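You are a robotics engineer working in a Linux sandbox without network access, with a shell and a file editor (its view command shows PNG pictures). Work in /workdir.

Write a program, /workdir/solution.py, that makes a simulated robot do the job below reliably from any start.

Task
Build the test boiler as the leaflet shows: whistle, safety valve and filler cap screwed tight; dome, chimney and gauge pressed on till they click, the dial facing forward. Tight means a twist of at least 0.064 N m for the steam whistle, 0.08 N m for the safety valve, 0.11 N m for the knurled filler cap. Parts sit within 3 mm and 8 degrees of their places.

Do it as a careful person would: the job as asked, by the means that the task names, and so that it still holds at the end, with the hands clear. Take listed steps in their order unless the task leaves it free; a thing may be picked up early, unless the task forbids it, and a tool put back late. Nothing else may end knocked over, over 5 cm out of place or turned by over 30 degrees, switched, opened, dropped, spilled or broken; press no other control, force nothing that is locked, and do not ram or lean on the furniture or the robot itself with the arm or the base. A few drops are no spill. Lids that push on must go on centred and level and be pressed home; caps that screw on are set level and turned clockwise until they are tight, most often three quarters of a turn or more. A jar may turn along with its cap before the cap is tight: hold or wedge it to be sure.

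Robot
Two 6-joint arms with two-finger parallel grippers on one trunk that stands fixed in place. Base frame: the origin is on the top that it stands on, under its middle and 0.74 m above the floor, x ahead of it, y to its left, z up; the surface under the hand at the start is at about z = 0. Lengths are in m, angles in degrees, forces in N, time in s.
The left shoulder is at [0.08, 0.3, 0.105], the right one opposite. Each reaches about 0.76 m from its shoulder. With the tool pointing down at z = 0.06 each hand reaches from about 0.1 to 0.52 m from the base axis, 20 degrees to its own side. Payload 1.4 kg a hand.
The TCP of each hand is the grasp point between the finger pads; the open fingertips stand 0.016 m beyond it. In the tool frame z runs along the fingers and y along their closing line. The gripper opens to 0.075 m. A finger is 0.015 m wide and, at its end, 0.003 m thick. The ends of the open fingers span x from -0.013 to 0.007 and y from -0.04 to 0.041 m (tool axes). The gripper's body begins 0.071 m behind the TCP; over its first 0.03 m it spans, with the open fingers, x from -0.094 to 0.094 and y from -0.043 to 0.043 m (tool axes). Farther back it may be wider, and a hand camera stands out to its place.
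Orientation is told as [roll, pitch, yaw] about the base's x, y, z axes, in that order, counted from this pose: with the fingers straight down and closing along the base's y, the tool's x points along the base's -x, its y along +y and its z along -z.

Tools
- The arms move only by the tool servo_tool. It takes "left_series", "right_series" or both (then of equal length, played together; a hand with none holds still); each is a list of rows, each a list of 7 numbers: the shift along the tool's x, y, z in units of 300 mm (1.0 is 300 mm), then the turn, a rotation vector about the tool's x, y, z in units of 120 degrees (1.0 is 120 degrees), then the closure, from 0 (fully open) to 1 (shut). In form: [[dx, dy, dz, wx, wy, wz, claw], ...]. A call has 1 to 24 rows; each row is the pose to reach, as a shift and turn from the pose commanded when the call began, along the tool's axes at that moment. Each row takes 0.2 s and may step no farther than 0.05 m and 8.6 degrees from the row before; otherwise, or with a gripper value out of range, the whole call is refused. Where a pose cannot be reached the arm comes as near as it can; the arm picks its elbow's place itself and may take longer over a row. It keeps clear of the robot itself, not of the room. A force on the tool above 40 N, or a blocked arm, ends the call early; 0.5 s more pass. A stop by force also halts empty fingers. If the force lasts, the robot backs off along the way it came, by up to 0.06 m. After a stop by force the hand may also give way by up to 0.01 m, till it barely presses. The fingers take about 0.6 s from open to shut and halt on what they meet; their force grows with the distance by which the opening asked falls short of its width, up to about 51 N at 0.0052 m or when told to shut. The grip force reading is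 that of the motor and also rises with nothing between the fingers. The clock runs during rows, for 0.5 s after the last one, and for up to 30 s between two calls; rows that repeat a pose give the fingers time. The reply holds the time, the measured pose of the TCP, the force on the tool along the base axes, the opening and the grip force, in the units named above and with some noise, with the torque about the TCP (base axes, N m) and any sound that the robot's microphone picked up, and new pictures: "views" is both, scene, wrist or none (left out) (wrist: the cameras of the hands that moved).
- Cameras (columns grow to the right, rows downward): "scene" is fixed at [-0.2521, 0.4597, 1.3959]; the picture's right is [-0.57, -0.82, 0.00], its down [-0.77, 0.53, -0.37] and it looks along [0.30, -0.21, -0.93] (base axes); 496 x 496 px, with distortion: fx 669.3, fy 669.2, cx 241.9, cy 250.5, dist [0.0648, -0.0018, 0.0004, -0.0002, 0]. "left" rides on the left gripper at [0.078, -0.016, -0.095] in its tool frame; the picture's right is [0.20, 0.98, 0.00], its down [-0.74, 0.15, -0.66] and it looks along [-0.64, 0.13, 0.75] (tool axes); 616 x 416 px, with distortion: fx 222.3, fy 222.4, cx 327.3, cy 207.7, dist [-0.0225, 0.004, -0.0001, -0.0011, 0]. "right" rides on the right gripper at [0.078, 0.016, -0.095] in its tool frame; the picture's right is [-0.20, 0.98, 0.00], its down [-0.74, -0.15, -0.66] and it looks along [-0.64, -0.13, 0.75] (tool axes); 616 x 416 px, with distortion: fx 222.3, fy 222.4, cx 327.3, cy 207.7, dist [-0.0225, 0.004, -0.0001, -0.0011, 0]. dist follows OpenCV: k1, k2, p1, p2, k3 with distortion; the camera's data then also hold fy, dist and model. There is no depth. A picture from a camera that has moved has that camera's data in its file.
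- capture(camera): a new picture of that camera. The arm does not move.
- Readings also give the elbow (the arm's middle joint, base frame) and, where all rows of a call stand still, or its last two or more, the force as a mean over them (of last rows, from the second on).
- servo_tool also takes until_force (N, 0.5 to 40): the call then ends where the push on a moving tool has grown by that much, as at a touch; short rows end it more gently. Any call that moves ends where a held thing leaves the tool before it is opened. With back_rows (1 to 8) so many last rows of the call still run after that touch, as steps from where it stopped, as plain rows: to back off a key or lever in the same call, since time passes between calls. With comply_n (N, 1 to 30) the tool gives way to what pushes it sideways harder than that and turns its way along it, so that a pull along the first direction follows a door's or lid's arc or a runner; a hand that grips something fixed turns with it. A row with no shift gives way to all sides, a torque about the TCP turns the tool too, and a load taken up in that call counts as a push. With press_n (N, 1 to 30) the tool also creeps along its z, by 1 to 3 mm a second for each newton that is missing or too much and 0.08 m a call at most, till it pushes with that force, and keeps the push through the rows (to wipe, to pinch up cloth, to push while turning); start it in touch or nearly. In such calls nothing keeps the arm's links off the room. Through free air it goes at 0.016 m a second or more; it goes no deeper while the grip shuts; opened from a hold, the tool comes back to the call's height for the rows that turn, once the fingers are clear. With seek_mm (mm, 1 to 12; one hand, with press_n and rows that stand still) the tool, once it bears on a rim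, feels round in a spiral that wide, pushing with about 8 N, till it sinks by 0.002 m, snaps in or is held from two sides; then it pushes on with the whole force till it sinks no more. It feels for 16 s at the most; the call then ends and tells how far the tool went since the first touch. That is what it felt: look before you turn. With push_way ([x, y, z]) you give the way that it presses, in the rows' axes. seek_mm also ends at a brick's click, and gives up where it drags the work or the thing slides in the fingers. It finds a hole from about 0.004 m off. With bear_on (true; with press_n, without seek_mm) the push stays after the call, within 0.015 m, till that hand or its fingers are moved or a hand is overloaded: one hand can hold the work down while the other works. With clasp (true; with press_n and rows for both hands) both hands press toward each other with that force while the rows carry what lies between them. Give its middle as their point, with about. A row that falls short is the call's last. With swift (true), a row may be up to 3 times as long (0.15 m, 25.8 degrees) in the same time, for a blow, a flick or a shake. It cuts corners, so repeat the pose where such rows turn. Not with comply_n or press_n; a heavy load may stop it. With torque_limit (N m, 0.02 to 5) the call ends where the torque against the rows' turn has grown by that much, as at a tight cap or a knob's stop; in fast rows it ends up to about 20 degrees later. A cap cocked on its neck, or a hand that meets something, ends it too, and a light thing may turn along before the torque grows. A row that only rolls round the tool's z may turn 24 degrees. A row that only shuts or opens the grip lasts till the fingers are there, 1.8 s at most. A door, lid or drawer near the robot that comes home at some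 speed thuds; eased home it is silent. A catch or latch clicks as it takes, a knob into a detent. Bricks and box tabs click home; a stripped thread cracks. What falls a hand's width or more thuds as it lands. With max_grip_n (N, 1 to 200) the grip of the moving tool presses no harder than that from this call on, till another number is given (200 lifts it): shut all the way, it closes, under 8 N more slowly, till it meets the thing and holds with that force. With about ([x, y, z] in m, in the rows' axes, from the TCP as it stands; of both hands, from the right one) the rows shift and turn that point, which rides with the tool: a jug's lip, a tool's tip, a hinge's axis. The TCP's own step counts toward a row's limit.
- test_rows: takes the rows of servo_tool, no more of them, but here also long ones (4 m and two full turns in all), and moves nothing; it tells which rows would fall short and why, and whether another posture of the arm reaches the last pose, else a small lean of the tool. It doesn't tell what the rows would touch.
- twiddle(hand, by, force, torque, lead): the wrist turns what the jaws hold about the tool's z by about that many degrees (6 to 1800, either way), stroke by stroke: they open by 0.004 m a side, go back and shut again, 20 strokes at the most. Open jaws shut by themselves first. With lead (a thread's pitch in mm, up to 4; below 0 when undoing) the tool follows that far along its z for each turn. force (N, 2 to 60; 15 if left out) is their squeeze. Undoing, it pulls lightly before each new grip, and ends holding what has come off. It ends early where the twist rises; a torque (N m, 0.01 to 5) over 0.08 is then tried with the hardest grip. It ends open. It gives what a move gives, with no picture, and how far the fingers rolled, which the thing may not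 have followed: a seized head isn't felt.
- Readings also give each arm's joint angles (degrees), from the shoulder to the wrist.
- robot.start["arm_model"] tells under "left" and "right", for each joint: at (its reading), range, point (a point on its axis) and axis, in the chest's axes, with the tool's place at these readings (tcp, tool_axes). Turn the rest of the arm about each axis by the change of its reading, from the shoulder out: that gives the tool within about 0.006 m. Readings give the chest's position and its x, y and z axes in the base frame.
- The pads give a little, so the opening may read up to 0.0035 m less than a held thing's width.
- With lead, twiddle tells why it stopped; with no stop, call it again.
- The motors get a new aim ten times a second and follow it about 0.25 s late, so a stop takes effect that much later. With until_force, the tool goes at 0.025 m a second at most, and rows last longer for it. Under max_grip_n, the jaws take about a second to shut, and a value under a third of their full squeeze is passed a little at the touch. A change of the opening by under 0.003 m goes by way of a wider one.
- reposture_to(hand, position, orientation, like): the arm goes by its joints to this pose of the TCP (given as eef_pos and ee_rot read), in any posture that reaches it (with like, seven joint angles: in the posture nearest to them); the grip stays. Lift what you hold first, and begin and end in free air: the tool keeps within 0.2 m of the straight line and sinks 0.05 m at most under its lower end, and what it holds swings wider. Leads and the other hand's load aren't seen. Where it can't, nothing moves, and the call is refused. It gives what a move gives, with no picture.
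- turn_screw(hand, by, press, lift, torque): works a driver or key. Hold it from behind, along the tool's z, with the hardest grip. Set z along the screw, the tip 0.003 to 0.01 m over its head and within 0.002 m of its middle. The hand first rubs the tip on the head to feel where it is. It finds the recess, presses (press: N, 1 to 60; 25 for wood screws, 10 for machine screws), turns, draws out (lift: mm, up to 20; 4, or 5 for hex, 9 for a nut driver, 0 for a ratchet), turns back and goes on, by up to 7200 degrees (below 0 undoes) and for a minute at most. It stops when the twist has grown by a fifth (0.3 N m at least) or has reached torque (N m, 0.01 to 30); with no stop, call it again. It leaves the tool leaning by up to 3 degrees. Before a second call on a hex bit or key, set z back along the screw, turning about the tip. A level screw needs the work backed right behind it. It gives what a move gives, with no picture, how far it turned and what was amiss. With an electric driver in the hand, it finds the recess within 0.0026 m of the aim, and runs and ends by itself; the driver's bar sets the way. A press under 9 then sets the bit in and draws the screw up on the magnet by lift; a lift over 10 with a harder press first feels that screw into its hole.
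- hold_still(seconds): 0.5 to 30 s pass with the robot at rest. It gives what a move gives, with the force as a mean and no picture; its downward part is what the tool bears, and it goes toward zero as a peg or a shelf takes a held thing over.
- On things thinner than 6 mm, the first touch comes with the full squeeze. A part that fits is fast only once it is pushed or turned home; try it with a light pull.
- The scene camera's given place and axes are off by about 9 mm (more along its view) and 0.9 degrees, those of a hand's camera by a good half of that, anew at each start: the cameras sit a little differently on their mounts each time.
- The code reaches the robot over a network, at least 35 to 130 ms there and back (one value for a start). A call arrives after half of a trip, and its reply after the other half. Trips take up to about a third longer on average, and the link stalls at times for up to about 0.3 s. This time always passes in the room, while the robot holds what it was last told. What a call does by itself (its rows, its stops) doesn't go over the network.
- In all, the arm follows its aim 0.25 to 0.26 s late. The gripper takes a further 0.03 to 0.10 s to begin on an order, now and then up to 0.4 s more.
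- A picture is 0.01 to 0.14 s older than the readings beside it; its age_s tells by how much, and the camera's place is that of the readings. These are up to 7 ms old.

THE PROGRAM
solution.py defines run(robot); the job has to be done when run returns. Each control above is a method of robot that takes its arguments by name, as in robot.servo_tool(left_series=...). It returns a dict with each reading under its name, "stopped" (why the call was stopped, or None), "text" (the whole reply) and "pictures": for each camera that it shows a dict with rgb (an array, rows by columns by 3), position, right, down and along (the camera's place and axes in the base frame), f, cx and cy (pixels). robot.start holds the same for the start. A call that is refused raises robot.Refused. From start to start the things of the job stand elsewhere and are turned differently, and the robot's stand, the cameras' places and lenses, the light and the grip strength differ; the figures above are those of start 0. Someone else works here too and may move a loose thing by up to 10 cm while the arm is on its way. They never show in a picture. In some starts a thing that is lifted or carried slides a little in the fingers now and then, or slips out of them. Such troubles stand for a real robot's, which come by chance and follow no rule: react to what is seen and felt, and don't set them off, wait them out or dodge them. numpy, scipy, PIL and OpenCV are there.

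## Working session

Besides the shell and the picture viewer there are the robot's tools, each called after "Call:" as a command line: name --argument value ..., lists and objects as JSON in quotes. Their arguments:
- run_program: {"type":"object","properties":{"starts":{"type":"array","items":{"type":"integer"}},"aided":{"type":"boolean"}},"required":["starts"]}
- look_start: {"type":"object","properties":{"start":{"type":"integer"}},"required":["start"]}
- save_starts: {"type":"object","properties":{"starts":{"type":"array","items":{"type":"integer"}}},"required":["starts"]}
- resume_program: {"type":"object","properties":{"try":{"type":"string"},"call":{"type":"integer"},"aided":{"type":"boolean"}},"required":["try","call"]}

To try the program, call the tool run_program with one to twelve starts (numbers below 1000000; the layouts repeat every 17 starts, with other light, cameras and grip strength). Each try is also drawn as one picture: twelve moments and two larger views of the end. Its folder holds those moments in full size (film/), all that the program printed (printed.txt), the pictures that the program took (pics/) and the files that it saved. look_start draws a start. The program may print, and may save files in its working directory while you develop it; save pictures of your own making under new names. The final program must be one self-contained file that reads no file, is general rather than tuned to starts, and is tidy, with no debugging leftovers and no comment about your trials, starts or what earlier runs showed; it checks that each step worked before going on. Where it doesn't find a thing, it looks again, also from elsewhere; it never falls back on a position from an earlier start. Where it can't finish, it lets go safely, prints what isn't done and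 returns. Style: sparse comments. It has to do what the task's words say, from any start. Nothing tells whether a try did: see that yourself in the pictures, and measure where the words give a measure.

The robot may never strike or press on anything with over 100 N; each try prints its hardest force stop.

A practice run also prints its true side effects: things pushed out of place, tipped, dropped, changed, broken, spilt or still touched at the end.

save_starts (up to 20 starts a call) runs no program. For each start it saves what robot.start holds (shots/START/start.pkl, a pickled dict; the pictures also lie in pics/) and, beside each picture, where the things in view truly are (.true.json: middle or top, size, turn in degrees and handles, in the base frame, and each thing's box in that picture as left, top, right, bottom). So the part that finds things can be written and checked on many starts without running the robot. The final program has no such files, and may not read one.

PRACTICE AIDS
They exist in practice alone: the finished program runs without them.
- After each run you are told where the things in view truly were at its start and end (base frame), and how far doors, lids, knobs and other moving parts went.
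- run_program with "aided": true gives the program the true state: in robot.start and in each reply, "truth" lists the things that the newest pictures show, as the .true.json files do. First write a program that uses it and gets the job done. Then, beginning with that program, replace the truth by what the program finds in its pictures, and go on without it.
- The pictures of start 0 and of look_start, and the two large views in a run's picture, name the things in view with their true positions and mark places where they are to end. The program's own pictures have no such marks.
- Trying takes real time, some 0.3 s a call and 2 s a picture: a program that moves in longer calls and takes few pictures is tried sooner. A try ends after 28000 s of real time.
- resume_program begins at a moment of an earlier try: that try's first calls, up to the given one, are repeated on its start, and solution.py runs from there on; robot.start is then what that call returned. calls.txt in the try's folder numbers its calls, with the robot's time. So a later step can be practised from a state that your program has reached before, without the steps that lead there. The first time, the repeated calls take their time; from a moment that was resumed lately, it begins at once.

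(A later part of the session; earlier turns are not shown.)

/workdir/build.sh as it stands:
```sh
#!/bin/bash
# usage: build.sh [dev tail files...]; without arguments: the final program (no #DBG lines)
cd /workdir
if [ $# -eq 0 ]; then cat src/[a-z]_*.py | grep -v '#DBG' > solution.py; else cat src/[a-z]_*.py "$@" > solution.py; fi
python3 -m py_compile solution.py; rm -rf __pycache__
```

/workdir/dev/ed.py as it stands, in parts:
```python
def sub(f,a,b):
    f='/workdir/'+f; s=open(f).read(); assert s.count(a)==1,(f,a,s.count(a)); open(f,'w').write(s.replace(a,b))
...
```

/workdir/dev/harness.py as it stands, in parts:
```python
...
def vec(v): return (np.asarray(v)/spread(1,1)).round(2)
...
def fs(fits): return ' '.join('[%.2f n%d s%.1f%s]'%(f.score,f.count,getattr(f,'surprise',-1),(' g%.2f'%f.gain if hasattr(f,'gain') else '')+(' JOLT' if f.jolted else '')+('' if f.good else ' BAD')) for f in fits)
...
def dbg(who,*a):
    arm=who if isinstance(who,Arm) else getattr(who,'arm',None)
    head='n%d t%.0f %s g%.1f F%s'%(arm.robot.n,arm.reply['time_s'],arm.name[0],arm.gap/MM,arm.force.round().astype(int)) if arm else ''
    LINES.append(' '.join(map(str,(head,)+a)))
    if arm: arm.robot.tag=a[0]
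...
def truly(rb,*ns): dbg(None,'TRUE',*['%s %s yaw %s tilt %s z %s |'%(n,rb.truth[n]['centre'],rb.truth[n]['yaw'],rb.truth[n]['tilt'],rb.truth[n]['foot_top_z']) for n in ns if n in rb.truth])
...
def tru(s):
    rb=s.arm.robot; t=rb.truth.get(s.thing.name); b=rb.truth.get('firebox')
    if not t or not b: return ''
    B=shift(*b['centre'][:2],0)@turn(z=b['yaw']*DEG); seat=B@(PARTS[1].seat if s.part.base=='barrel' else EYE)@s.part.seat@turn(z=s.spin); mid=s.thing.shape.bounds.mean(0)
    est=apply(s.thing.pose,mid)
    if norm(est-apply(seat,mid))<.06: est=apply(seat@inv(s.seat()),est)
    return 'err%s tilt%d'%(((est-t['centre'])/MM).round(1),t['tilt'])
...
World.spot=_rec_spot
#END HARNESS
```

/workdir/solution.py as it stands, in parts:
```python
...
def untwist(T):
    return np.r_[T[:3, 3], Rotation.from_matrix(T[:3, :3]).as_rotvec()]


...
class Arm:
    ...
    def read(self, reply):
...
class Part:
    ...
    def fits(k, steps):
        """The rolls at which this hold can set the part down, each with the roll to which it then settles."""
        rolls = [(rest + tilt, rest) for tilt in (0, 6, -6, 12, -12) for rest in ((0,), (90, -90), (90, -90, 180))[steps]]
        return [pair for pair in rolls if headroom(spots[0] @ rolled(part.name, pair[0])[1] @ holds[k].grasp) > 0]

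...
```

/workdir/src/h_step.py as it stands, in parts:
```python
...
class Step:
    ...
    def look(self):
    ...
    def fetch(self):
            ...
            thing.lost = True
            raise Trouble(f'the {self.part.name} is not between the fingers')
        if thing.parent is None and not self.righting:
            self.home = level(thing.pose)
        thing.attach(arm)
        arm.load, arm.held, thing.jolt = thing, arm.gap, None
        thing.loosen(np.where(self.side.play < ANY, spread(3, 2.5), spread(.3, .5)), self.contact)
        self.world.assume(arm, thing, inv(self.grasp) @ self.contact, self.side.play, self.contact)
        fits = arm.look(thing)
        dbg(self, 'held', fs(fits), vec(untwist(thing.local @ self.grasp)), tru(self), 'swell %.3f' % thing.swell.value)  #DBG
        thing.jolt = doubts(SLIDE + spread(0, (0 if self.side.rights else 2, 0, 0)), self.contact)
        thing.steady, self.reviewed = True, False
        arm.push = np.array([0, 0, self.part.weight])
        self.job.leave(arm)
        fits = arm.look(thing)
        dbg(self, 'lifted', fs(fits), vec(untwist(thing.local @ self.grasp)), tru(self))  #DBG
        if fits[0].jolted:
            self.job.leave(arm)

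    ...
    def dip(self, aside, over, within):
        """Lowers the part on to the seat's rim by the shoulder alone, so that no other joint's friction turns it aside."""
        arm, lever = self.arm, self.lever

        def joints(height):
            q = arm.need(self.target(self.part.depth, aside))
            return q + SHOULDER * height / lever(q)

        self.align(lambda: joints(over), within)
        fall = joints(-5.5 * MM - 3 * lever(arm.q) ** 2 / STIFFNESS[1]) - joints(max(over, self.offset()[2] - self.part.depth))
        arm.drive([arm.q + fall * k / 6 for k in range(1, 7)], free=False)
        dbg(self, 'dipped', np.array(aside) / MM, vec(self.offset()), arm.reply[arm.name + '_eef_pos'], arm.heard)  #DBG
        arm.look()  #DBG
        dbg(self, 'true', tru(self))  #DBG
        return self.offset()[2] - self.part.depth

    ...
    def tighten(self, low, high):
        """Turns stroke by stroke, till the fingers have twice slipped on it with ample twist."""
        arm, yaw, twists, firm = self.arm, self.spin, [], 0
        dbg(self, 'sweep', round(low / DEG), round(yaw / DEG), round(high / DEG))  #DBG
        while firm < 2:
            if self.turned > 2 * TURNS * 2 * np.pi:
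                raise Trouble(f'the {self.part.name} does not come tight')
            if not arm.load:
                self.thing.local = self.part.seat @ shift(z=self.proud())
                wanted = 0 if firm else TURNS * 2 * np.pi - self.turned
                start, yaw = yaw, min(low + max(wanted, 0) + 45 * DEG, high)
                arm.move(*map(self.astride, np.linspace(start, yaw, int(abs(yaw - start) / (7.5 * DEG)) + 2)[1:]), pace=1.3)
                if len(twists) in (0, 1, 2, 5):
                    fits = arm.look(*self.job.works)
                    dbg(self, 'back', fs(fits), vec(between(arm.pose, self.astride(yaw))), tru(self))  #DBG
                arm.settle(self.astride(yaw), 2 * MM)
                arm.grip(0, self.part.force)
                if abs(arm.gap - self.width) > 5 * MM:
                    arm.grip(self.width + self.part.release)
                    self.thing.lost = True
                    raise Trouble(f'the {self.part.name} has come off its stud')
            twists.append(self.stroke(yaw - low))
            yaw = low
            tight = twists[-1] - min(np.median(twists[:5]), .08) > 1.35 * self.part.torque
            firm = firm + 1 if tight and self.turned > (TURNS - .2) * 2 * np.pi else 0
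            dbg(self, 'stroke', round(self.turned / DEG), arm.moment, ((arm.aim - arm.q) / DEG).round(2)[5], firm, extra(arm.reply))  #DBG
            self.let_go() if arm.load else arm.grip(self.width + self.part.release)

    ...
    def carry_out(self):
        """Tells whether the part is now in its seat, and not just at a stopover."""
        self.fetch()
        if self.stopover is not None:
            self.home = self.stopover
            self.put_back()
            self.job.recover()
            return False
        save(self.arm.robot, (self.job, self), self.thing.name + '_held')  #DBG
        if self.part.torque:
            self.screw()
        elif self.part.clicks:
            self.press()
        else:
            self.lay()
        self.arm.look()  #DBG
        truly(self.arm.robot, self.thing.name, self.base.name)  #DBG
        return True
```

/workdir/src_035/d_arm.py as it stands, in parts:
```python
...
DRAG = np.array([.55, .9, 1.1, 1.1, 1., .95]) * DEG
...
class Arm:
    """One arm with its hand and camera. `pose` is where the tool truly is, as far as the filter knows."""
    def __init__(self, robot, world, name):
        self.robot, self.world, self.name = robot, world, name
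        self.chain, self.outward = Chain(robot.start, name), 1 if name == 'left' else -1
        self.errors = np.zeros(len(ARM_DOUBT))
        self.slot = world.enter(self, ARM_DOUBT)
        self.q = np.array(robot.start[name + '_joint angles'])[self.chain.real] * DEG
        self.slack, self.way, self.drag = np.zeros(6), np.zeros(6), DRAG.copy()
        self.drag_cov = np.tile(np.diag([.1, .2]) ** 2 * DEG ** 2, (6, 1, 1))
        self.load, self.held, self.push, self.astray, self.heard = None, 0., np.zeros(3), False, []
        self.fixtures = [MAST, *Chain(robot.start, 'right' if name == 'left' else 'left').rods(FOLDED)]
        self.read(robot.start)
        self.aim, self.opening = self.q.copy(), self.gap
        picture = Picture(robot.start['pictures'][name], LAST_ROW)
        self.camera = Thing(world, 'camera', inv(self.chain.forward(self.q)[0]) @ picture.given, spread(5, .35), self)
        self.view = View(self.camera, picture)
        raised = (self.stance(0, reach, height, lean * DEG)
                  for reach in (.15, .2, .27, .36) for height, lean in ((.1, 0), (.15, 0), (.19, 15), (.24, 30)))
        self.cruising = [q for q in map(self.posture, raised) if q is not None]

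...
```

```bash
cd /workdir; for r in 137 140 141; do N=$(grep -n 'TROUBLE' runs/036_start$r/dbg.txt | head -1 | cut -d: -f1); echo == $r; sed -n "$((N-5)),$((N+90))p" runs/036_start$r/dbg.txt | sed -e 's/  */ /g; s/\[ /[/g' | awk '/lead/{split($0,a,"ev "); split(a[2],b," "); if (b[1]>0.3) print; next}{print}' | grep -v -E 'travelled|checkpoint' | head -14 | cut -c1-170; done; grep -h straightened runs/036_*/dbg.txt | sed -e 's/  */ /g' | cut -c1-120
```

```text
== 137
n426 t909 l g39.8 F[0 -1 0] sight [0.56 n133 s0.6 g0.00] [-0.28 -0.31 -1.49 0.05 -0.03 0.26] 
n428 t911 l g20.7 F[0 3 0] held [0.60 n115 s0.4] [-0.07 0.05 -1.76 0.02 0.1 0.14] swell 0.001
n430 t914 l g20.7 F[0 3 -2] lifted [0.60 n114 s0.4 g0.00] [-0.07 0.05 -1.76 0.02 0.1 0.14] 
n432 t917 l g0.1 F[-1 3 -2] STOP ['stopped in row 9 (left hand): the held thing left the tool; the commanded pose is now the measured one']
n432 t917 l g0.1 F[-1 3 -2] TROUBLE the cap has slipped out of the fingers
 lead cap 0.88 U [172 -142 14] yaw -56 tilt 0 ev 1.11 55/84 c45 53/91 c48 65/66 c47 old0
 lead cap 0.88 L0 [172 -142 14] yaw -55 tilt 1 ev 1.06 56/81 c45 52/90 c48 63/66 c47 old0
 lead cap 0.82 L90 [173 -141 17] yaw -177 tilt 93 ev 0.35 53/61 c45 28/85 c44 37/85 c46 old0
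 lead cap 0.82 L90 [172 -142 14] yaw 0 tilt 88 ev 0.44 52/80 c46 27/105 c43 38/107 c46 old0
 lead cap 0.79 L180 [173 -142 16] yaw -95 tilt 173 ev 0.60 53/82 c47 44/122 c46 42/124 c49 old0
 lead cap 0.77 L30 [173 -141 16] yaw 144 tilt 9 ev 0.46 55/66 c48 38/89 c46 45/89 c50 old0
 lead cap 0.77 L150 [172 -139 19] yaw 0 tilt 167 ev 0.32 48/85 c48 33/124 c47 41/119 c50 old0
 lead cap 0.76 L30 [172 -142 14] yaw 66 tilt 4 ev 0.85 48/86 c44 46/90 c48 63/64 c46 old0
 lead cap 0.71 L150 [173 -141 18] yaw 50 tilt 170 ev 0.54 41/120 c46 44/120 c48 54/85 c46 old0
== 140
n84 t167 l g55.0 F[1 -1 4] held [0.35 n1219 s0.3] [-0.47 -0.01 -0.61 -0.1 -0.07 0.09] swell -0.001
n86 t170 l g55.0 F[0 1 -7] lifted [0.37 n1217 s0.3 g0.00] [-0.47 -0.01 -0.61 -0.1 -0.07 0.09] 
n86 t170 l g55.0 F[0 1 -7] corner [-1 1] 7
n88 t175 l g0.2 F[-1 -1 0] STOP ['stopped in row 6 (left hand): the held thing left the tool; the commanded pose is now the measured one']
n88 t175 l g0.2 F[-1 -1 0] TROUBLE the barrel has slipped out of the fingers
 lead barrel 0.65 U [235 463 44] yaw -90 tilt 0 ev 0.85 41/1515 c58 36/1001 c61 50/1497 c51 old2
 lead barrel 0.65 L0 [235 463 43] yaw -90 tilt 0 ev 0.85 41/1516 c58 36/1005 c61 50/1498 c52 old2
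 lead barrel 0.65 U [235 464 44] yaw -90 tilt 0 ev 1.41 41/1515 c58 36/999 c61 50/1497 c51 41/1405 c58 40/1247 c60 old2
 lead barrel 0.65 L0 [234 464 43] yaw -90 tilt 0 ev 1.41 41/1516 c58 37/1003 c61 50/1498 c52 40/1404 c58 41/1245 c60 old2
 lead barrel 0.38 U [239 509 42] yaw -90 tilt 0 ev 0.41 24/1095 c44 26/746 c50 21/1457 c39 37/1145 c49 27/1204 c49 old2
n104 t226 l g74.9 F[2 1 1] PLAN barrel [0. 0.87 40.92 170. -0. -0. ] 0 
n108 t260 l g74.9 F[-4 -2 -2] sight [0.38 n1324 s0.3 g-0.00] [0.18 -8.45 68.81 -0.49 -0.15 -0.18] 
n110 t267 l g74.9 F[0 0 2] sight [0.39 n1345 s1.3 g0.00] [-1.07 -4.21 14.98 0.4 -0.15 -0.1 ] 
n112 t270 l g74.9 F[0 -1 1] sight [0.38 n1226 s1.5 g0.01] [0.04 -0.48 0.4 -0.08 0.21 0.02] 
== 141
n35 t68 r g48.0 F[1 1 1] TROUBLE moved: burner
n36 t77 r g48.0 F[0 -1 -2] PLAN burner [0. 1.56 24.86 122.05 122.05 -10.68] 180 
n41 t84 r g72.0 F[-1 -4 -1] sight [0.58 n695 s0.6 g0.00] [6.78 1.52 31.28 -0.3 -0.26 0.06] 
n43 t87 r g72.0 F[0 0 0] sight [0.58 n726 s1.1 g0.00] [3.7 -0.03 16.54 0.42 -0.08 -0.21] 
n45 t89 r g72.0 F[0 0 0] sight [0.56 n749 s0.6 g0.00] [1. -1.63 1.77 -0.07 0.23 -0.17] 
n48 t100 r g72.0 F[0 2 0] sight [0.56 n755 s1.7 g0.01] [1.68 -1.88 1.59 0.04 0.32 -0.04] 
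n50 t102 r g53.2 F[0 1 0] held [0.53 n742 s1.7] [2.11 -0.24 0.94 0.01 0.64 0.05] swell 0.018
n52 t105 r g53.2 F[0 0 -3] lifted [0.61 n743 s0.4 g0.00] [2.11 -0.24 0.94 0.01 0.64 0.05] 
n57 t112 r g53.2 F[0 2 1] look [0.49 n2374 s0.3] [0.48 n745 s2.0 g0.03] off [2.45 2.08 31.75 0.09 -0.79 0.14] hand [2.05 -0.25 1.05 0.01 0.63 0.05]
n59 t119 r g53.2 F[0 1 0] look [0.49 n2405 s0.8] [0.47 n745 s1.8 g0.03] off [-1.55 1.26 23.2 0.59 0.69 -0.09] hand [2.09 -0.25 0.98 0. 0.63 0.05]
n61 t121 r g53.2 F[1 -1 1] look [0.47 n2486 s5.0] [0.53 n745 s1.4 g0.03] off [-0.74 0.15 10.42 0.17 0.22 -0.19] hand [2.29 -0.22 0.62 -0. 0.71 0.05]
n64 t128 r g53.2 F[-1 0 -1] look [0.46 n2568 s4.5] [0.48 n743 s1.3 g0.02] off [5.81 -5.12 7.48 -1.17 -1.28 0.24] hand [2.24 -0.23 0.72 -0. 0.68 0.05]
n64 t128 r g53.2 F[-1 0 -1] align [0.17 -1.06 2.14 -0.3 0.01 -0.21]
n65 t132 r g53.2 F[-2 -2 10] dipped [4. 4.] [4.45 -3.14 3.08 1.01 0.3 0.24] [0.1939, -0.1829, 0.0433] []
n636 t1360 l g20.9 F[1 1 1] straightened 1 [ 0.07 0.89 3.86 0.06 0.05 -0.03] []
n490 t1108 l g28.6 F[ 1 -2 2] straightened 1 [-0.32 0.42 4.08 0.01 -0.15 0.09] []
n534 t1199 l g21.1 F[1 2 1] straightened 1 [ 0.82 0.75 3.86 0.08 -0.07 0.19] []
n513 t1171 l g28.5 F[ 1 -2 2] straightened 1 [-0.01 -0.07 2.24 -0.18 0.04 0.17] []
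n550 t1234 l g20.9 F[1 0 1] straightened 1 [-0.09 0.41 2.58 -0.01 -0.05 0.19] []
n597 t1259 r g30.6 F[ 0 -3 0] straightened 1 [-1.19 0.32 2.19 -0.24 0.09 -0.47] []
n514 t1091 r g29.0 F[2 3 2] straightened 1 [-0.21 -0.63 2.99 -0.23 0.1 -0.17] []
n604 t1247 r g30.5 F[ 0 -2 1] straightened 1 [-0.64 -0.07 3.33 -0.03 0.03 -0.16] []
n456 t1006 l g28.4 F[ 2 -1 2] straightened 1 [-0.47 -0.49 2.42 0.19 0.01 0.22] []
n499 t1086 l g21.1 F[2 1 1] straightened 1 [-0.77 -0.55 3.49 0.02 0.23 -0.08] []
```

```bash
cd /workdir; export OMP_NUM_THREADS=1; ./build.sh dev/harness.py; (python3 dev/dry.py 64:slip@burner,stop@valve 2>&1 | tail -6 | cut -c1-160); ./build.sh; cat > dev/lint.py <<'E'
import ast,re,collections,builtins
src=open('/workdir/solution.py').read(); t=ast.parse(src)
defs=set(); used=collections.Counter(); attrs_set=set(); attrs_used=set()
for n in ast.walk(t):
    if isinstance(n,(ast.FunctionDef,ast.ClassDef)): defs.add(n.name)
    if isinstance(n,ast.Name):
        if isinstance(n.ctx,ast.Load): used[n.id]+=1
        else: defs.add(n.id)
    if isinstance(n,ast.Attribute): (attrs_used if isinstance(n.ctx,ast.Load) else attrs_set).add(n.attr)
    if isinstance(n,ast.alias): defs.add((n.asname or n.name))
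    if isinstance(n,ast.arg): defs.add(n.arg)
    if isinstance(n,ast.ExceptHandler) and n.name: defs.add(n.name)
print('unused',sorted(d for d in defs if not used[d] and d not in attrs_used and not d.startswith('_')))
print('attrs never read',sorted(attrs_set-attrs_used))
print('undefined',sorted(u for u in used if u not in defs and not hasattr(builtins,u)))
for f in ast.walk(t):
    if isinstance(f,ast.FunctionDef):
        st={n.id for n in ast.walk(f) if isinstance(n,ast.Name) and isinstance(n.ctx,ast.Store)}|{a.arg for a in f.args.args}
        ld={n.id for n in ast.walk(f) if isinstance(n,ast.Name) and isinstance(n.ctx,ast.Load)}
        x=st-ld-{'_','self'}
        if x: print('local unused',f.name,x)
print('lines',src.count('\n'),'longest',max(map(len,src.split('\n'))),'open/pickle',re.findall(r'\bopen\(|pickle|truth|dbg|DBG',src))
E
python3 dev/lint.py; grep -n '#' solution.py | grep -v -- '-----' | cut -c1-170
```

```text
the burner has slipped out of the fingers
the boiler is built
64:slip@burner,stop@valve t924 pics 138 cpu 44 ['corner [-1 -1] 10', 'corner [-1 -1] 7', 'sweep 22 122 152', 'sweep -48 32 112', 'sweep -48 32 112', 'sweep 237 
unused []
attrs never read ['way']
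undefined []
local unused tighten {'fits'}
lines 2285 longest 136 open/pickle []
172:# Brightness, redness and yellowness of each material.
181:# Place along the barrel, radius and length of the stud, and radius of its bush.
550:# After how many degrees a thing looks the same again; the others are round.
552:# The share of a thing's edges that a picture may match by chance.
554:# So much evidence for a thing's place leaves no doubt.
556:# About which rolls a thing may come to rest after a fall.
888:# Doubts on: joint offsets, sag, backlash, two terms of eccentricity, the base, the tool and a local remainder.
891:# The left hand as balls (x, y, z, radius), for keeping clear of the robot itself.
896:# Below this row a hand's camera sees only the gripper.
1496:# The gripper's body must pass over the trays' rims.
1574:# Where to try next after landing on the rim, along the tool's x and y: the camera is least sure along x.
1633:    # ---- taking
1713:    # ---- finding the seat
1791:    # ---- parts that lie in their seats
1845:    # ---- fittings that screw on
1942:    # ---- fittings that click on
2009:# Tool poses for a first and a second look over the table: x, y and heading toward the arm's own side, and z.
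2012:# The large things first, for they hide the others or look like them.
2026:    # ---- getting about
2058:    # ---- finding things
2153:    # ---- building
```

```bash
cd /workdir; export OMP_NUM_THREADS=1; python3 - <<'E'
exec(open('/workdir/dev/ed.py').read())
sub('src/d_arm.py',"self.slack, self.way, self.drag = np.zeros(6), np.zeros(6), DRAG.copy()","self.slack, self.drag = np.zeros(6), DRAG.copy()")
sub('src/h_step.py',"""        fits = arm.look(thing)
        dbg(self, 'held', fs(fits),""","""        arm.look(thing)
        dbg(self, 'held', fs(arm.fits),""")
sub('src/h_step.py',"""        fits = arm.look(thing)
        dbg(self, 'lifted', fs(fits), vec(untwist(thing.local @ self.grasp)), tru(self))  #DBG
        if fits[0].jolted:
""","""        slid = arm.look(thing)[0].jolted
        dbg(self, 'lifted', fs(arm.fits), vec(untwist(thing.local @ self.grasp)), tru(self))  #DBG
        if slid:
""")
sub('src/h_step.py',"""                    fits = arm.look(*self.job.works)
                    dbg(self, 'back', fs(fits),""","""                    arm.look(*self.job.works)
                    dbg(self, 'back', fs(arm.fits),""")
sub('src/h_step.py',"""        arm.look()  #DBG
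        dbg(self, 'true', tru(self))  #DBG
""","")
sub('src/h_step.py',"""        self.arm.look()  #DBG
        truly(self.arm.robot, self.thing.name, self.base.name)  #DBG
""","")
sub('dev/harness.py',"#END HARNESS","""_look=Arm.look
def _rec_look(s,*things):
    s.fits=_look(s,*things); return s.fits
Arm.look=_rec_look
#END HARNESS""")
E
./build.sh dev/harness.py; (python3 dev/dry.py 65 2>&1 | tail -3 | cut -c1-100); ./build.sh; python3 dev/lint.py; cp solution.py final_037.py; rm -rf src_037; cp -r src src_037
```

```text
the boiler is built
65 t916 pics 112 cpu 48 ['corner [ 1 -1] 10', 'corner [-1 -1] 7', 'sweep 22 122 142', 'sweep -48 32 
unused []
attrs never read []
undefined []
lines 2285 longest 136 open/pickle []
```

Call:
run_program --starts '[155,161,165,166,167,168,169,170,175,177]' --aided false

```text
start 155: the program ran to its end; ended at 1452 s after 703 calls; force stops 0; side effects: none; picture: runs/037_start155/film.png
truly, at the start (base frame, m): copper boiler barrel middle [0.207, 0.495, 0.042], turned -90.0 degrees; steam whistle middle [0.147, -0.046, 0.024], turned -100.0 degrees; safety valve middle [0.136, -0.111, 0.02], turned -100.0 degrees; knurled filler cap middle [0.125, -0.176, 0.014], turned -100.0 degrees; brass steam dome middle [0.222, -0.06, 0.018], turned -100.0 degrees; black chimney middle [0.211, -0.125, 0.04], turned -100.0 degrees; pressure gauge middle [0.199, -0.19, 0.027], turned -100.0 degrees; boiler leaflet middle [0.438, 0.175, 0.133], turned -98.0 degrees; boiler firebox middle [0.185, 0.195, 0.03], turned -90.0 degrees; shallow cream tray middle [0.175, 0.495, 0.007], turned -90.0 degrees; shallow white tray middle [0.173, -0.118, 0.007], turned -100.0 degrees; yellow duster middle [0.562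, 0.524, 0.019], its own corners [[0.654, 0.587, 0.015], [0.647, 0.48, 0.003], [0.454, 0.465, 0.005], [0.603, 0.625, 0.015]], 30% lying open; blue sock middle [0.4, 0.669, 0.003], its own corners (two of the hem, then the upper outer ends) [[0.219, 0.713, 0.006], [0.394, 0.585, 0.002], [0.594, 0.684, 0.003], [0.557, 0.75, 0.006]], the middle of its top edge [0.372, 0.681, 0.002], 100% lying open
truly, at the end (base frame, m): ceramic burner middle [0.185, 0.205, 0.02], turned 90.0 degrees; copper boiler barrel middle [0.185, 0.205, 0.074], turned -90.0 degrees; steam whistle middle [0.185, 0.249, 0.123], turned -2.0 degrees; safety valve middle [0.185, 0.161, 0.119], turned -71.0 degrees; knurled filler cap middle [0.185, 0.119, 0.113], turned -36.0 degrees; brass steam dome middle [0.185, 0.205, 0.117], turned -125.0 degrees; black chimney middle [0.186, 0.291, 0.139], turned -17.0 degrees; pressure gauge middle [0.155, 0.077, 0.075], turned -90.0 degrees; boiler leaflet middle [0.438, 0.175, 0.133], turned -98.0 degrees; boiler firebox middle [0.185, 0.195, 0.03], turned -90.0 degrees; shallow cream tray middle [0.175, 0.495, 0.007], turned -90.0 degrees; shallow white tray middle [0.173, -0.118, 0.007], turned -100.0 degrees
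the burner is not where it was
the boiler is built

start 161: the program ran to its end; ended at 1306 s after 585 calls; force stops 0; side effects: none; picture: runs/037_start161/film.png
truly, at the start (base frame, m): ceramic burner middle [0.133, 0.445, 0.012], turned -90.0 degrees; copper boiler barrel middle [0.207, 0.495, 0.042], turned -90.0 degrees; steam whistle middle [0.138, -0.046, 0.024], turned -91.0 degrees; safety valve middle [0.137, -0.112, 0.02], turned -91.0 degrees; knurled filler cap middle [0.136, -0.178, 0.014], turned -91.0 degrees; brass steam dome middle [0.214, -0.046, 0.018], turned -91.0 degrees; black chimney middle [0.213, -0.112, 0.04], turned -91.0 degrees; pressure gauge middle [0.212, -0.178, 0.027], turned -91.0 degrees; boiler leaflet middle [0.45, 0.193, 0.133], turned -104.0 degrees; boiler firebox middle [0.185, 0.195, 0.03], turned -90.0 degrees; shallow cream tray middle [0.175, 0.495, 0.007], turned -90.0 degrees; shallow white tray middle [0.175, -0.112, 0.007], turned -91.0 degrees; yellow duster middle [0.562, 0.524, 0.019], its own corners [[0.654, 0.587, 0.015], [0.647, 0.48, 0.003], [0.454, 0.465, 0.005], [0.603, 0.625, 0.015]], 30% lying open; blue sock middle [0.4, 0.669, 0.003], its own corners (two of the hem, then the upper outer ends) [[0.219, 0.713, 0.006], [0.394, 0.585, 0.002], [0.594, 0.684, 0.003], [0.557, 0.75, 0.006]], the middle of its top edge [0.372, 0.681, 0.002], 100% lying open
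truly, at the end (base frame, m): copper boiler barrel middle [0.185, 0.205, 0.074], turned -90.0 degrees; steam whistle middle [0.185, 0.249, 0.123], turned -35.0 degrees; safety valve middle [0.185, 0.161, 0.119], turned -36.0 degrees; knurled filler cap middle [0.185, 0.119, 0.113], turned -146.0 degrees; brass steam dome middle [0.185, 0.205, 0.117], turned -136.0 degrees; black chimney middle [0.186, 0.291, 0.139], turned 13.0 degrees; pressure gauge middle [0.155, 0.077, 0.075], turned -90.0 degrees; boiler leaflet middle [0.45, 0.193, 0.133], turned -104.0 degrees; boiler firebox middle [0.185, 0.195, 0.03], turned -90.0 degrees; shallow white tray middle [0.175, -0.112, 0.007], turned -91.0 degrees; shallow cream tray middle [0.175, 0.495, 0.007], turned -90.0 degrees
the boiler is built

start 165: the program ran to its end; ended at 1425 s after 645 calls; force stops 0; side effects: none; picture: runs/037_start165/film.png
truly, at the start (base frame, m): ceramic burner middle [0.133, 0.045, 0.012], turned -90.0 degrees; copper boiler barrel middle [0.207, 0.095, 0.042], turned -90.0 degrees; steam whistle middle [0.153, -0.448, 0.024], turned -102.0 degrees; safety valve middle [0.139, -0.513, 0.02], turned -102.0 degrees; knurled filler cap middle [0.125, -0.577, 0.014], turned -102.0 degrees; brass steam dome middle [0.227, -0.464, 0.018], turned -102.0 degrees; black chimney middle [0.213, -0.528, 0.04], turned -102.0 degrees; pressure gauge middle [0.2, -0.593, 0.027], turned -102.0 degrees; blue sock middle [0.4, 0.269, 0.003], its own corners (two of the hem, then the upper outer ends) [[0.219, 0.313, 0.006], [0.394, 0.185, 0.002], [0.594, 0.284, 0.003], [0.557, 0.35, 0.006]], the middle of its top edge [0.372, 0.281, 0.002], 100% lying open; blue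 sock middle [0.4, 0.386, 0.003], its own corners (two of the hem, then the upper outer ends) [[0.219, 0.43, 0.006], [0.394, 0.302, 0.002], [0.594, 0.401, 0.003], [0.557, 0.467, 0.006]], the middle of its top edge [0.372, 0.398, 0.002], 100% lying open; shallow white tray middle [0.176, -0.52, 0.007], turned -102.0 degrees; yellow duster middle [0.562, 0.124, 0.019], its own corners [[0.654, 0.187, 0.015], [0.647, 0.08, 0.003], [0.454, 0.065, 0.005], [0.603, 0.225, 0.015]], 30% lying open; shallow cream tray middle [0.175, 0.095, 0.007], turned -90.0 degrees; boiler firebox middle [0.185, -0.205, 0.03], turned -90.0 degrees
truly, at the end (base frame, m): ceramic burner middle [0.185, -0.196, 0.02], turned -90.0 degrees; copper boiler barrel middle [0.185, -0.195, 0.074], turned -90.0 degrees; steam whistle middle [0.185, -0.151, 0.123], turned 39.0 degrees; safety valve middle [0.185, -0.239, 0.119], turned -25.0 degrees; knurled filler cap middle [0.185, -0.281, 0.113], turned -10.0 degrees; brass steam dome middle [0.185, -0.195, 0.117], turned -128.0 degrees; black chimney middle [0.186, -0.109, 0.139], turned 29.0 degrees; pressure gauge middle [0.155, -0.323, 0.075], turned -90.0 degrees; boiler leaflet middle [0.429, -0.244, 0.133], turned -90.0 degrees; blue sock middle [0.4, 0.269, 0.003], its own corners (two of the hem, then the upper outer ends) [[0.219, 0.313, 0.006], [0.394, 0.185, 0.002], [0.594, 0.284, 0.003], [0.557, 0.35, 0.006]], the middle of its top edge [0.372, 0.281, 0.002], 100% lying open; boiler firebox middle [0.185, -0.205, 0.03], turned -90.0 degrees; blue sock middle [0.4, 0.386, 0.003], its own corners (two of the hem, then the upper outer ends) [[0.219, 0.43, 0.006], [0.394, 0.302, 0.002], [0.594, 0.401, 0.003], [0.557, 0.467, 0.006]],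 the middle of its top edge [0.372, 0.398, 0.002], 100% lying open; shallow cream tray middle [0.175, 0.095, 0.007], turned -90.0 degrees; shallow white tray middle [0.176, -0.52, 0.007], turned -102.0 degrees
the right arm was stopped
the boiler is built

start 166: the program ran to its end; ended at 1248 s after 564 calls; force stops 0; side effects: none; picture: runs/037_start166/film.png
truly, at the start (base frame, m): ceramic burner middle [0.133, 0.445, 0.012], turned -90.0 degrees; copper boiler barrel middle [0.207, 0.495, 0.042], turned -90.0 degrees; steam whistle middle [0.137, -0.039, 0.024], turned -90.0 degrees; safety valve middle [0.137, -0.105, 0.02], turned -90.0 degrees; knurled filler cap middle [0.137, -0.171, 0.014], turned -90.0 degrees; brass steam dome middle [0.213, -0.039, 0.018], turned -90.0 degrees; black chimney middle [0.213, -0.105, 0.04], turned -90.0 degrees; pressure gauge middle [0.213, -0.171, 0.027], turned -90.0 degrees; boiler leaflet middle [0.433, 0.188, 0.133], turned -93.0 degrees; boiler firebox middle [0.185, 0.195, 0.03], turned -90.0 degrees; shallow cream tray middle [0.175, 0.495, 0.007], turned -90.0 degrees; shallow white tray middle [0.175, -0.105, 0.007], turned -90.0 degrees; yellow duster middle [0.562, 0.524, 0.019], its own corners [[0.654, 0.587, 0.015], [0.647, 0.48, 0.003], [0.454, 0.465, 0.005], [0.603, 0.625, 0.015]], 30% lying open; blue sock middle [0.4, 0.669, 0.003], its own corners (two of the hem, then the upper outer ends) [[0.219, 0.713, 0.006], [0.394, 0.585, 0.002], [0.594, 0.684, 0.003], [0.557, 0.75, 0.006]], the middle of its top edge [0.372, 0.681, 0.002], 100% lying open
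truly, at the end (base frame, m): copper boiler barrel middle [0.185, 0.205, 0.074], turned -90.0 degrees; steam whistle middle [0.185, 0.249, 0.123], turned 9.0 degrees; safety valve middle [0.185, 0.161, 0.119], turned -77.0 degrees; knurled filler cap middle [0.185, 0.119, 0.113], turned -158.0 degrees; brass steam dome middle [0.185, 0.205, 0.117], turned -141.0 degrees; black chimney middle [0.186, 0.291, 0.139], turned 3.0 degrees; pressure gauge middle [0.155, 0.077, 0.075], turned -89.0 degrees; boiler leaflet middle [0.433, 0.188, 0.133], turned -93.0 degrees; boiler firebox middle [0.185, 0.195, 0.03], turned -90.0 degrees; shallow cream tray middle [0.175, 0.495, 0.007], turned -90.0 degrees; shallow white tray middle [0.175, -0.105, 0.007], turned -90.0 degrees
the boiler is built

start 167: the program ran to its end; ended at 1305 s after 594 calls; force stops 0; side effects: none; picture: runs/037_start167/film.png
truly, at the start (base frame, m): ceramic burner middle [0.133, 0.445, 0.012], turned -90.0 degrees; copper boiler barrel middle [0.207, 0.495, 0.042], turned -90.0 degrees; steam whistle middle [0.136, -0.063, 0.024], turned -91.0 degrees; safety valve middle [0.135, -0.129, 0.02], turned -91.0 degrees; knurled filler cap middle [0.135, -0.195, 0.014], turned -91.0 degrees; brass steam dome middle [0.212, -0.063, 0.018], turned -91.0 degrees; black chimney middle [0.211, -0.129, 0.04], turned -91.0 degrees; pressure gauge middle [0.21, -0.195, 0.027], turned -91.0 degrees; boiler leaflet middle [0.441, 0.172, 0.133], turned -82.0 degrees; boiler firebox middle [0.185, 0.195, 0.03], turned -90.0 degrees; shallow cream tray middle [0.175, 0.495, 0.007], turned -90.0 degrees; shallow white tray middle [0.173, -0.129, 0.007], turned -91.0 degrees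; yellow duster middle [0.562, 0.524, 0.019], its own corners [[0.654, 0.587, 0.015], [0.647, 0.48, 0.003], [0.454, 0.465, 0.005], [0.603, 0.625, 0.015]], 30% lying open; blue sock middle [0.4, 0.669, 0.003], its own corners (two of the hem, then the upper outer ends) [[0.219, 0.713, 0.006], [0.394, 0.585, 0.002], [0.594, 0.684, 0.003], [0.557, 0.75, 0.006]], the middle of its top edge [0.372, 0.681, 0.002], 100% lying open
truly, at the end (base frame, m): copper boiler barrel middle [0.185, 0.205, 0.074], turned -90.0 degrees; steam whistle middle [0.185, 0.249, 0.123], turned 6.0 degrees; safety valve middle [0.185, 0.161, 0.119], turned -142.0 degrees; knurled filler cap middle [0.185, 0.119, 0.113], turned 120.0 degrees; brass steam dome middle [0.185, 0.205, 0.117], turned -145.0 degrees; black chimney middle [0.186, 0.291, 0.139], turned -8.0 degrees; pressure gauge middle [0.155, 0.077, 0.075], turned -90.0 degrees; boiler leaflet middle [0.441, 0.172, 0.133], turned -82.0 degrees; boiler firebox middle [0.185, 0.195, 0.03], turned -90.0 degrees; shallow white tray middle [0.173, -0.129, 0.007], turned -91.0 degrees; shallow cream tray middle [0.175, 0.495, 0.007], turned -90.0 degrees
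the boiler is built

start 168: the simulator could not run this start; take another

start 169: the program ran to its end; ended at 1390 s after 587 calls; force stops 0; side effects: none; picture: runs/037_start169/film.png
truly, at the start (base frame, m): ceramic burner middle [0.133, 0.445, 0.012], turned -90.0 degrees; copper boiler barrel middle [0.207, 0.495, 0.042], turned -90.0 degrees; steam whistle middle [0.152, -0.01, 0.024], turned -101.0 degrees; safety valve middle [0.14, -0.075, 0.02], turned -101.0 degrees; knurled filler cap middle [0.127, -0.139, 0.014], turned -101.0 degrees; brass steam dome middle [0.227, -0.025, 0.018], turned -101.0 degrees; black chimney middle [0.214, -0.089, 0.04], turned -101.0 degrees; pressure gauge middle [0.202, -0.154, 0.027], turned -101.0 degrees; boiler leaflet middle [0.429, 0.171, 0.133], turned -98.0 degrees; boiler firebox middle [0.185, 0.195, 0.03], turned -90.0 degrees; shallow cream tray middle [0.175, 0.495, 0.007], turned -90.0 degrees; shallow white tray middle [0.177, -0.082, 0.007], turned -101.0 degrees; yellow duster middle [0.562, 0.524, 0.019], its own corners [[0.654, 0.587, 0.015], [0.647, 0.48, 0.003], [0.454, 0.465, 0.005], [0.603, 0.625, 0.015]], 30% lying open; blue sock middle [0.4, 0.669, 0.003], its own corners (two of the hem, then the upper outer ends) [[0.219, 0.713, 0.006], [0.394, 0.585, 0.002], [0.594, 0.684, 0.003], [0.557, 0.75, 0.006]], the middle of its top edge [0.372, 0.681, 0.002], 100% lying open
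truly, at the end (base frame, m): copper boiler barrel middle [0.185, 0.205, 0.074], turned -90.0 degrees; safety valve middle [0.185, 0.161, 0.119], turned -79.0 degrees; knurled filler cap middle [0.185, 0.119, 0.113], turned -55.0 degrees; black chimney middle [0.186, 0.291, 0.139], turned -15.0 degrees; pressure gauge middle [0.155, 0.077, 0.075], turned -90.0 degrees; boiler leaflet middle [0.429, 0.171, 0.133], turned -98.0 degrees; boiler firebox middle [0.185, 0.195, 0.03], turned -90.0 degrees; shallow cream tray middle [0.175, 0.495, 0.007], turned -90.0 degrees; shallow white tray middle [0.177, -0.082, 0.007], turned -101.0 degrees
the burner has slipped out of the fingers
moved: cap
the cap is not where it was
the boiler is built

start 170: the program ran to its end; ended at 1204 s after 550 calls; force stops 0; side effects: none; picture: runs/037_start170/film.png
truly, at the start (base frame, m): copper boiler barrel middle [0.207, 0.495, 0.042], turned -90.0 degrees; steam whistle middle [0.141, -0.021, 0.024], turned -95.0 degrees; safety valve middle [0.136, -0.087, 0.02], turned -95.0 degrees; knurled filler cap middle [0.131, -0.153, 0.014], turned -95.0 degrees; brass steam dome middle [0.217, -0.027, 0.018], turned -95.0 degrees; black chimney middle [0.211, -0.093, 0.04], turned -95.0 degrees; pressure gauge middle [0.206, -0.159, 0.027], turned -95.0 degrees; boiler leaflet middle [0.427, 0.205, 0.133], turned -90.0 degrees; boiler firebox middle [0.185, 0.195, 0.03], turned -90.0 degrees; shallow cream tray middle [0.175, 0.495, 0.007], turned -90.0 degrees; shallow white tray middle [0.174, -0.09, 0.007], turned -95.0 degrees; yellow duster middle [0.562, 0.524, 0.019], its own corners [[0.654, 0.587, 0.015], [0.647, 0.48, 0.003], [0.454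, 0.465, 0.005], [0.603, 0.625, 0.015]], 30% lying open; blue sock middle [0.4, 0.669, 0.003], its own corners (two of the hem, then the upper outer ends) [[0.219, 0.713, 0.006], [0.394, 0.585, 0.002], [0.594, 0.684, 0.003], [0.557, 0.75, 0.006]], the middle of its top edge [0.372, 0.681, 0.002], 100% lying open
truly, at the end (base frame, m): ceramic burner middle [0.185, 0.206, 0.02], turned 90.0 degrees; copper boiler barrel middle [0.185, 0.205, 0.074], turned -90.0 degrees; steam whistle middle [0.185, 0.249, 0.123], turned -16.0 degrees; safety valve middle [0.185, 0.161, 0.119], turned -71.0 degrees; knurled filler cap middle [0.185, 0.119, 0.113], turned -165.0 degrees; brass steam dome middle [0.185, 0.205, 0.117], turned -144.0 degrees; black chimney middle [0.186, 0.291, 0.139], turned -11.0 degrees; pressure gauge middle [0.155, 0.077, 0.075], turned -90.0 degrees; boiler leaflet middle [0.427, 0.205, 0.133], turned -90.0 degrees; boiler firebox middle [0.185, 0.195, 0.03], turned -90.0 degrees; shallow cream tray middle [0.175, 0.495, 0.007], turned -90.0 degrees; shallow white tray middle [0.174, -0.09, 0.007], turned -95.0 degrees
moved: cap
the boiler is built

start 175: the program ran to its end; ended at 529 s after 239 calls; force stops 0; side effects: none; picture: runs/037_start175/film.png
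truly, at the start (base frame, m): ceramic burner middle [0.135, 0.043, 0.012], turned -92.0 degrees; copper boiler barrel middle [0.211, 0.09, 0.042], turned -92.0 degrees; steam whistle middle [0.167, -0.429, 0.024], turned -112.0 degrees; safety valve middle [0.142, -0.49, 0.02], turned -112.0 degrees; knurled filler cap middle [0.118, -0.551, 0.014], turned -112.0 degrees; brass steam dome middle [0.238, -0.457, 0.018], turned -112.0 degrees; black chimney middle [0.213, -0.518, 0.04], turned -112.0 degrees; pressure gauge middle [0.188, -0.58, 0.027], turned -112.0 degrees; blue sock middle [0.4, 0.269, 0.003], its own corners (two of the hem, then the upper outer ends) [[0.219, 0.313, 0.006], [0.394, 0.185, 0.002], [0.594, 0.284, 0.003], [0.557, 0.35, 0.006]], the middle of its top edge [0.372, 0.281, 0.002], 100% lying open; blue sock middle [0.4, 0.386, 0.003], its own corners (two of the hem, then the upper outer ends) [[0.219, 0.43, 0.006], [0.394, 0.302, 0.002], [0.594, 0.401, 0.003], [0.557, 0.467, 0.006]], the middle of its top edge [0.372, 0.398, 0.002], 100% lying open; shallow white tray middle [0.178, -0.504, 0.007], turned -112.0 degrees; yellow duster middle [0.562, 0.124, 0.019], its own corners [[0.654, 0.187, 0.015], [0.647, 0.08, 0.003], [0.454, 0.065, 0.005], [0.603, 0.225, 0.015]], 30% lying open; shallow cream tray middle [0.179, 0.092, 0.007], turned -92.0 degrees; boiler firebox middle [0.185, -0.205, 0.03], turned -90.0 degrees
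truly, at the end (base frame, m): ceramic burner middle [0.185, -0.195, 0.02], turned -90.0 degrees; copper boiler barrel middle [0.185, -0.195, 0.074], turned -90.0 degrees; brass steam dome middle [0.238, -0.457, 0.018], turned -112.0 degrees; black chimney middle [0.213, -0.518, 0.04], turned -112.0 degrees; pressure gauge middle [0.188, -0.58, 0.027], turned -112.0 degrees; boiler leaflet middle [0.442, -0.242, 0.133], turned -92.0 degrees; boiler firebox middle [0.185, -0.205, 0.03], turned -90.0 degrees; blue sock middle [0.4, 0.269, 0.003], its own corners (two of the hem, then the upper outer ends) [[0.219, 0.313, 0.006], [0.394, 0.185, 0.002], [0.594, 0.284, 0.003], [0.557, 0.35, 0.006]], the middle of its top edge [0.372, 0.281, 0.002], 100% lying open; blue sock middle [0.4, 0.386, 0.003], its own corners (two of the hem, then the upper outer ends) [[0.219, 0.43, 0.006], [0.394, 0.302, 0.002], [0.594, 0.401, 0.003], [0.557, 0.467, 0.006]], the middle of its top edge [0.372, 0.398, 0.002], 100% lying open; shallow white tray middle [0.178, -0.504, 0.007], turned -112.0 degrees; shallow cream tray middle [0.179, 0.092, 0.007], turned -92.0 degrees
giving up: the whistle cannot be turned home
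not done: whistle, valve, cap, dome, chimney, gauge

start 177: the simulator could not run this start; take another
```

```bash
cd /workdir; ls runs/037_start175 runs/037_start175/pics | head -30; sed -n 1,5p runs/037_start175/calls.txt | cut -c1-300; echo ...; sed -n '150,245p' runs/037_start175/calls.txt | cut -c1-150; grep -n -i -E "stop|short|reach|meet" runs/037_start165/calls.txt | head
```

```text
runs/037_start175:
calls.txt
film
film.png
pics
printed.txt
solution.py

runs/037_start175/pics:
000_left.json
000_left.png
000_right.json
000_right.png
000_scene.json
000_scene.png
003_left.json
003_left.png
007_left.json
007_left.png
010_left.json
010_left.png
015_left.json
015_left.png
023_right.json
023_right.png
027_right.json
027_right.png
030_right.json
030_right.png
035_right.json
1 0.8 s test_rows
2 3.6 s servo_tool
3 3.7 s capture
4 3.8 s test_rows
5 6.6 s servo_tool
...
150 310.8 s servo_tool
151 314.0 s servo_tool
152 315.4 s servo_tool
153 318.4 s servo_tool
154 321.8 s servo_tool
155 323.2 s servo_tool
156 326.5 s servo_tool
157 329.7 s servo_tool
158 331.1 s servo_tool
159 334.4 s servo_tool
160 337.8 s servo_tool
161 339.1 s servo_tool
162 342.4 s servo_tool
163 345.6 s servo_tool
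164 347.0 s servo_tool
165 350.2 s servo_tool
166 353.6 s servo_tool
167 353.9 s capture
168 356.3 s servo_tool
169 359.7 s servo_tool
170 362.9 s servo_tool
171 364.2 s servo_tool
172 367.3 s servo_tool
173 370.9 s servo_tool
174 372.3 s servo_tool
175 375.6 s servo_tool
176 378.8 s servo_tool
177 380.2 s servo_tool
178 383.4 s servo_tool
179 386.8 s servo_tool
180 388.1 s servo_tool
181 391.4 s servo_tool
182 394.6 s servo_tool
183 396.0 s servo_tool
184 399.1 s servo_tool
185 402.5 s servo_tool
186 403.9 s servo_tool
187 407.2 s servo_tool
188 410.3 s servo_tool
189 411.5 s servo_tool
190 414.6 s servo_tool
191 417.0 s servo_tool
192 418.3 s servo_tool
193 421.6 s servo_tool
194 423.8 s servo_tool
195 425.7 s servo_tool
196 426.9 s servo_tool
197 430.9 s servo_tool
198 436.2 s servo_tool
199 436.5 s test_rows
200 440.5 s servo_tool
201 440.6 s capture
202 444.4 s servo_tool
203 444.4 s capture
204 447.1 s servo_tool
205 449.9 s servo_tool
206 450.0 s capture
207 456.6 s servo_tool
208 458.0 s servo_tool
209 460.6 s servo_tool
210 462.3 s servo_tool
211 463.5 s servo_tool
212 467.5 s servo_tool
213 472.7 s servo_tool
214 472.9 s test_rows
215 476.9 s servo_tool
216 477.0 s capture
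217 480.9 s servo_tool
218 481.0 s capture
219 483.7 s servo_tool
220 486.6 s servo_tool
221 486.6 s capture
222 493.1 s servo_tool
223 494.5 s servo_tool
224 497.1 s servo_tool
225 498.7 s servo_tool
226 501.6 s servo_tool
227 501.6 s capture
228 504.3 s servo_tool
229 505.7 s servo_tool
230 508.5 s servo_tool
231 510.2 s servo_tool
232 511.4 s servo_tool
233 515.5 s servo_tool
234 520.7 s servo_tool
235 522.1 s servo_tool
236 524.4 s servo_tool
237 524.5 s test_rows
238 526.7 s servo_tool
239 528.6 s servo_tool
```

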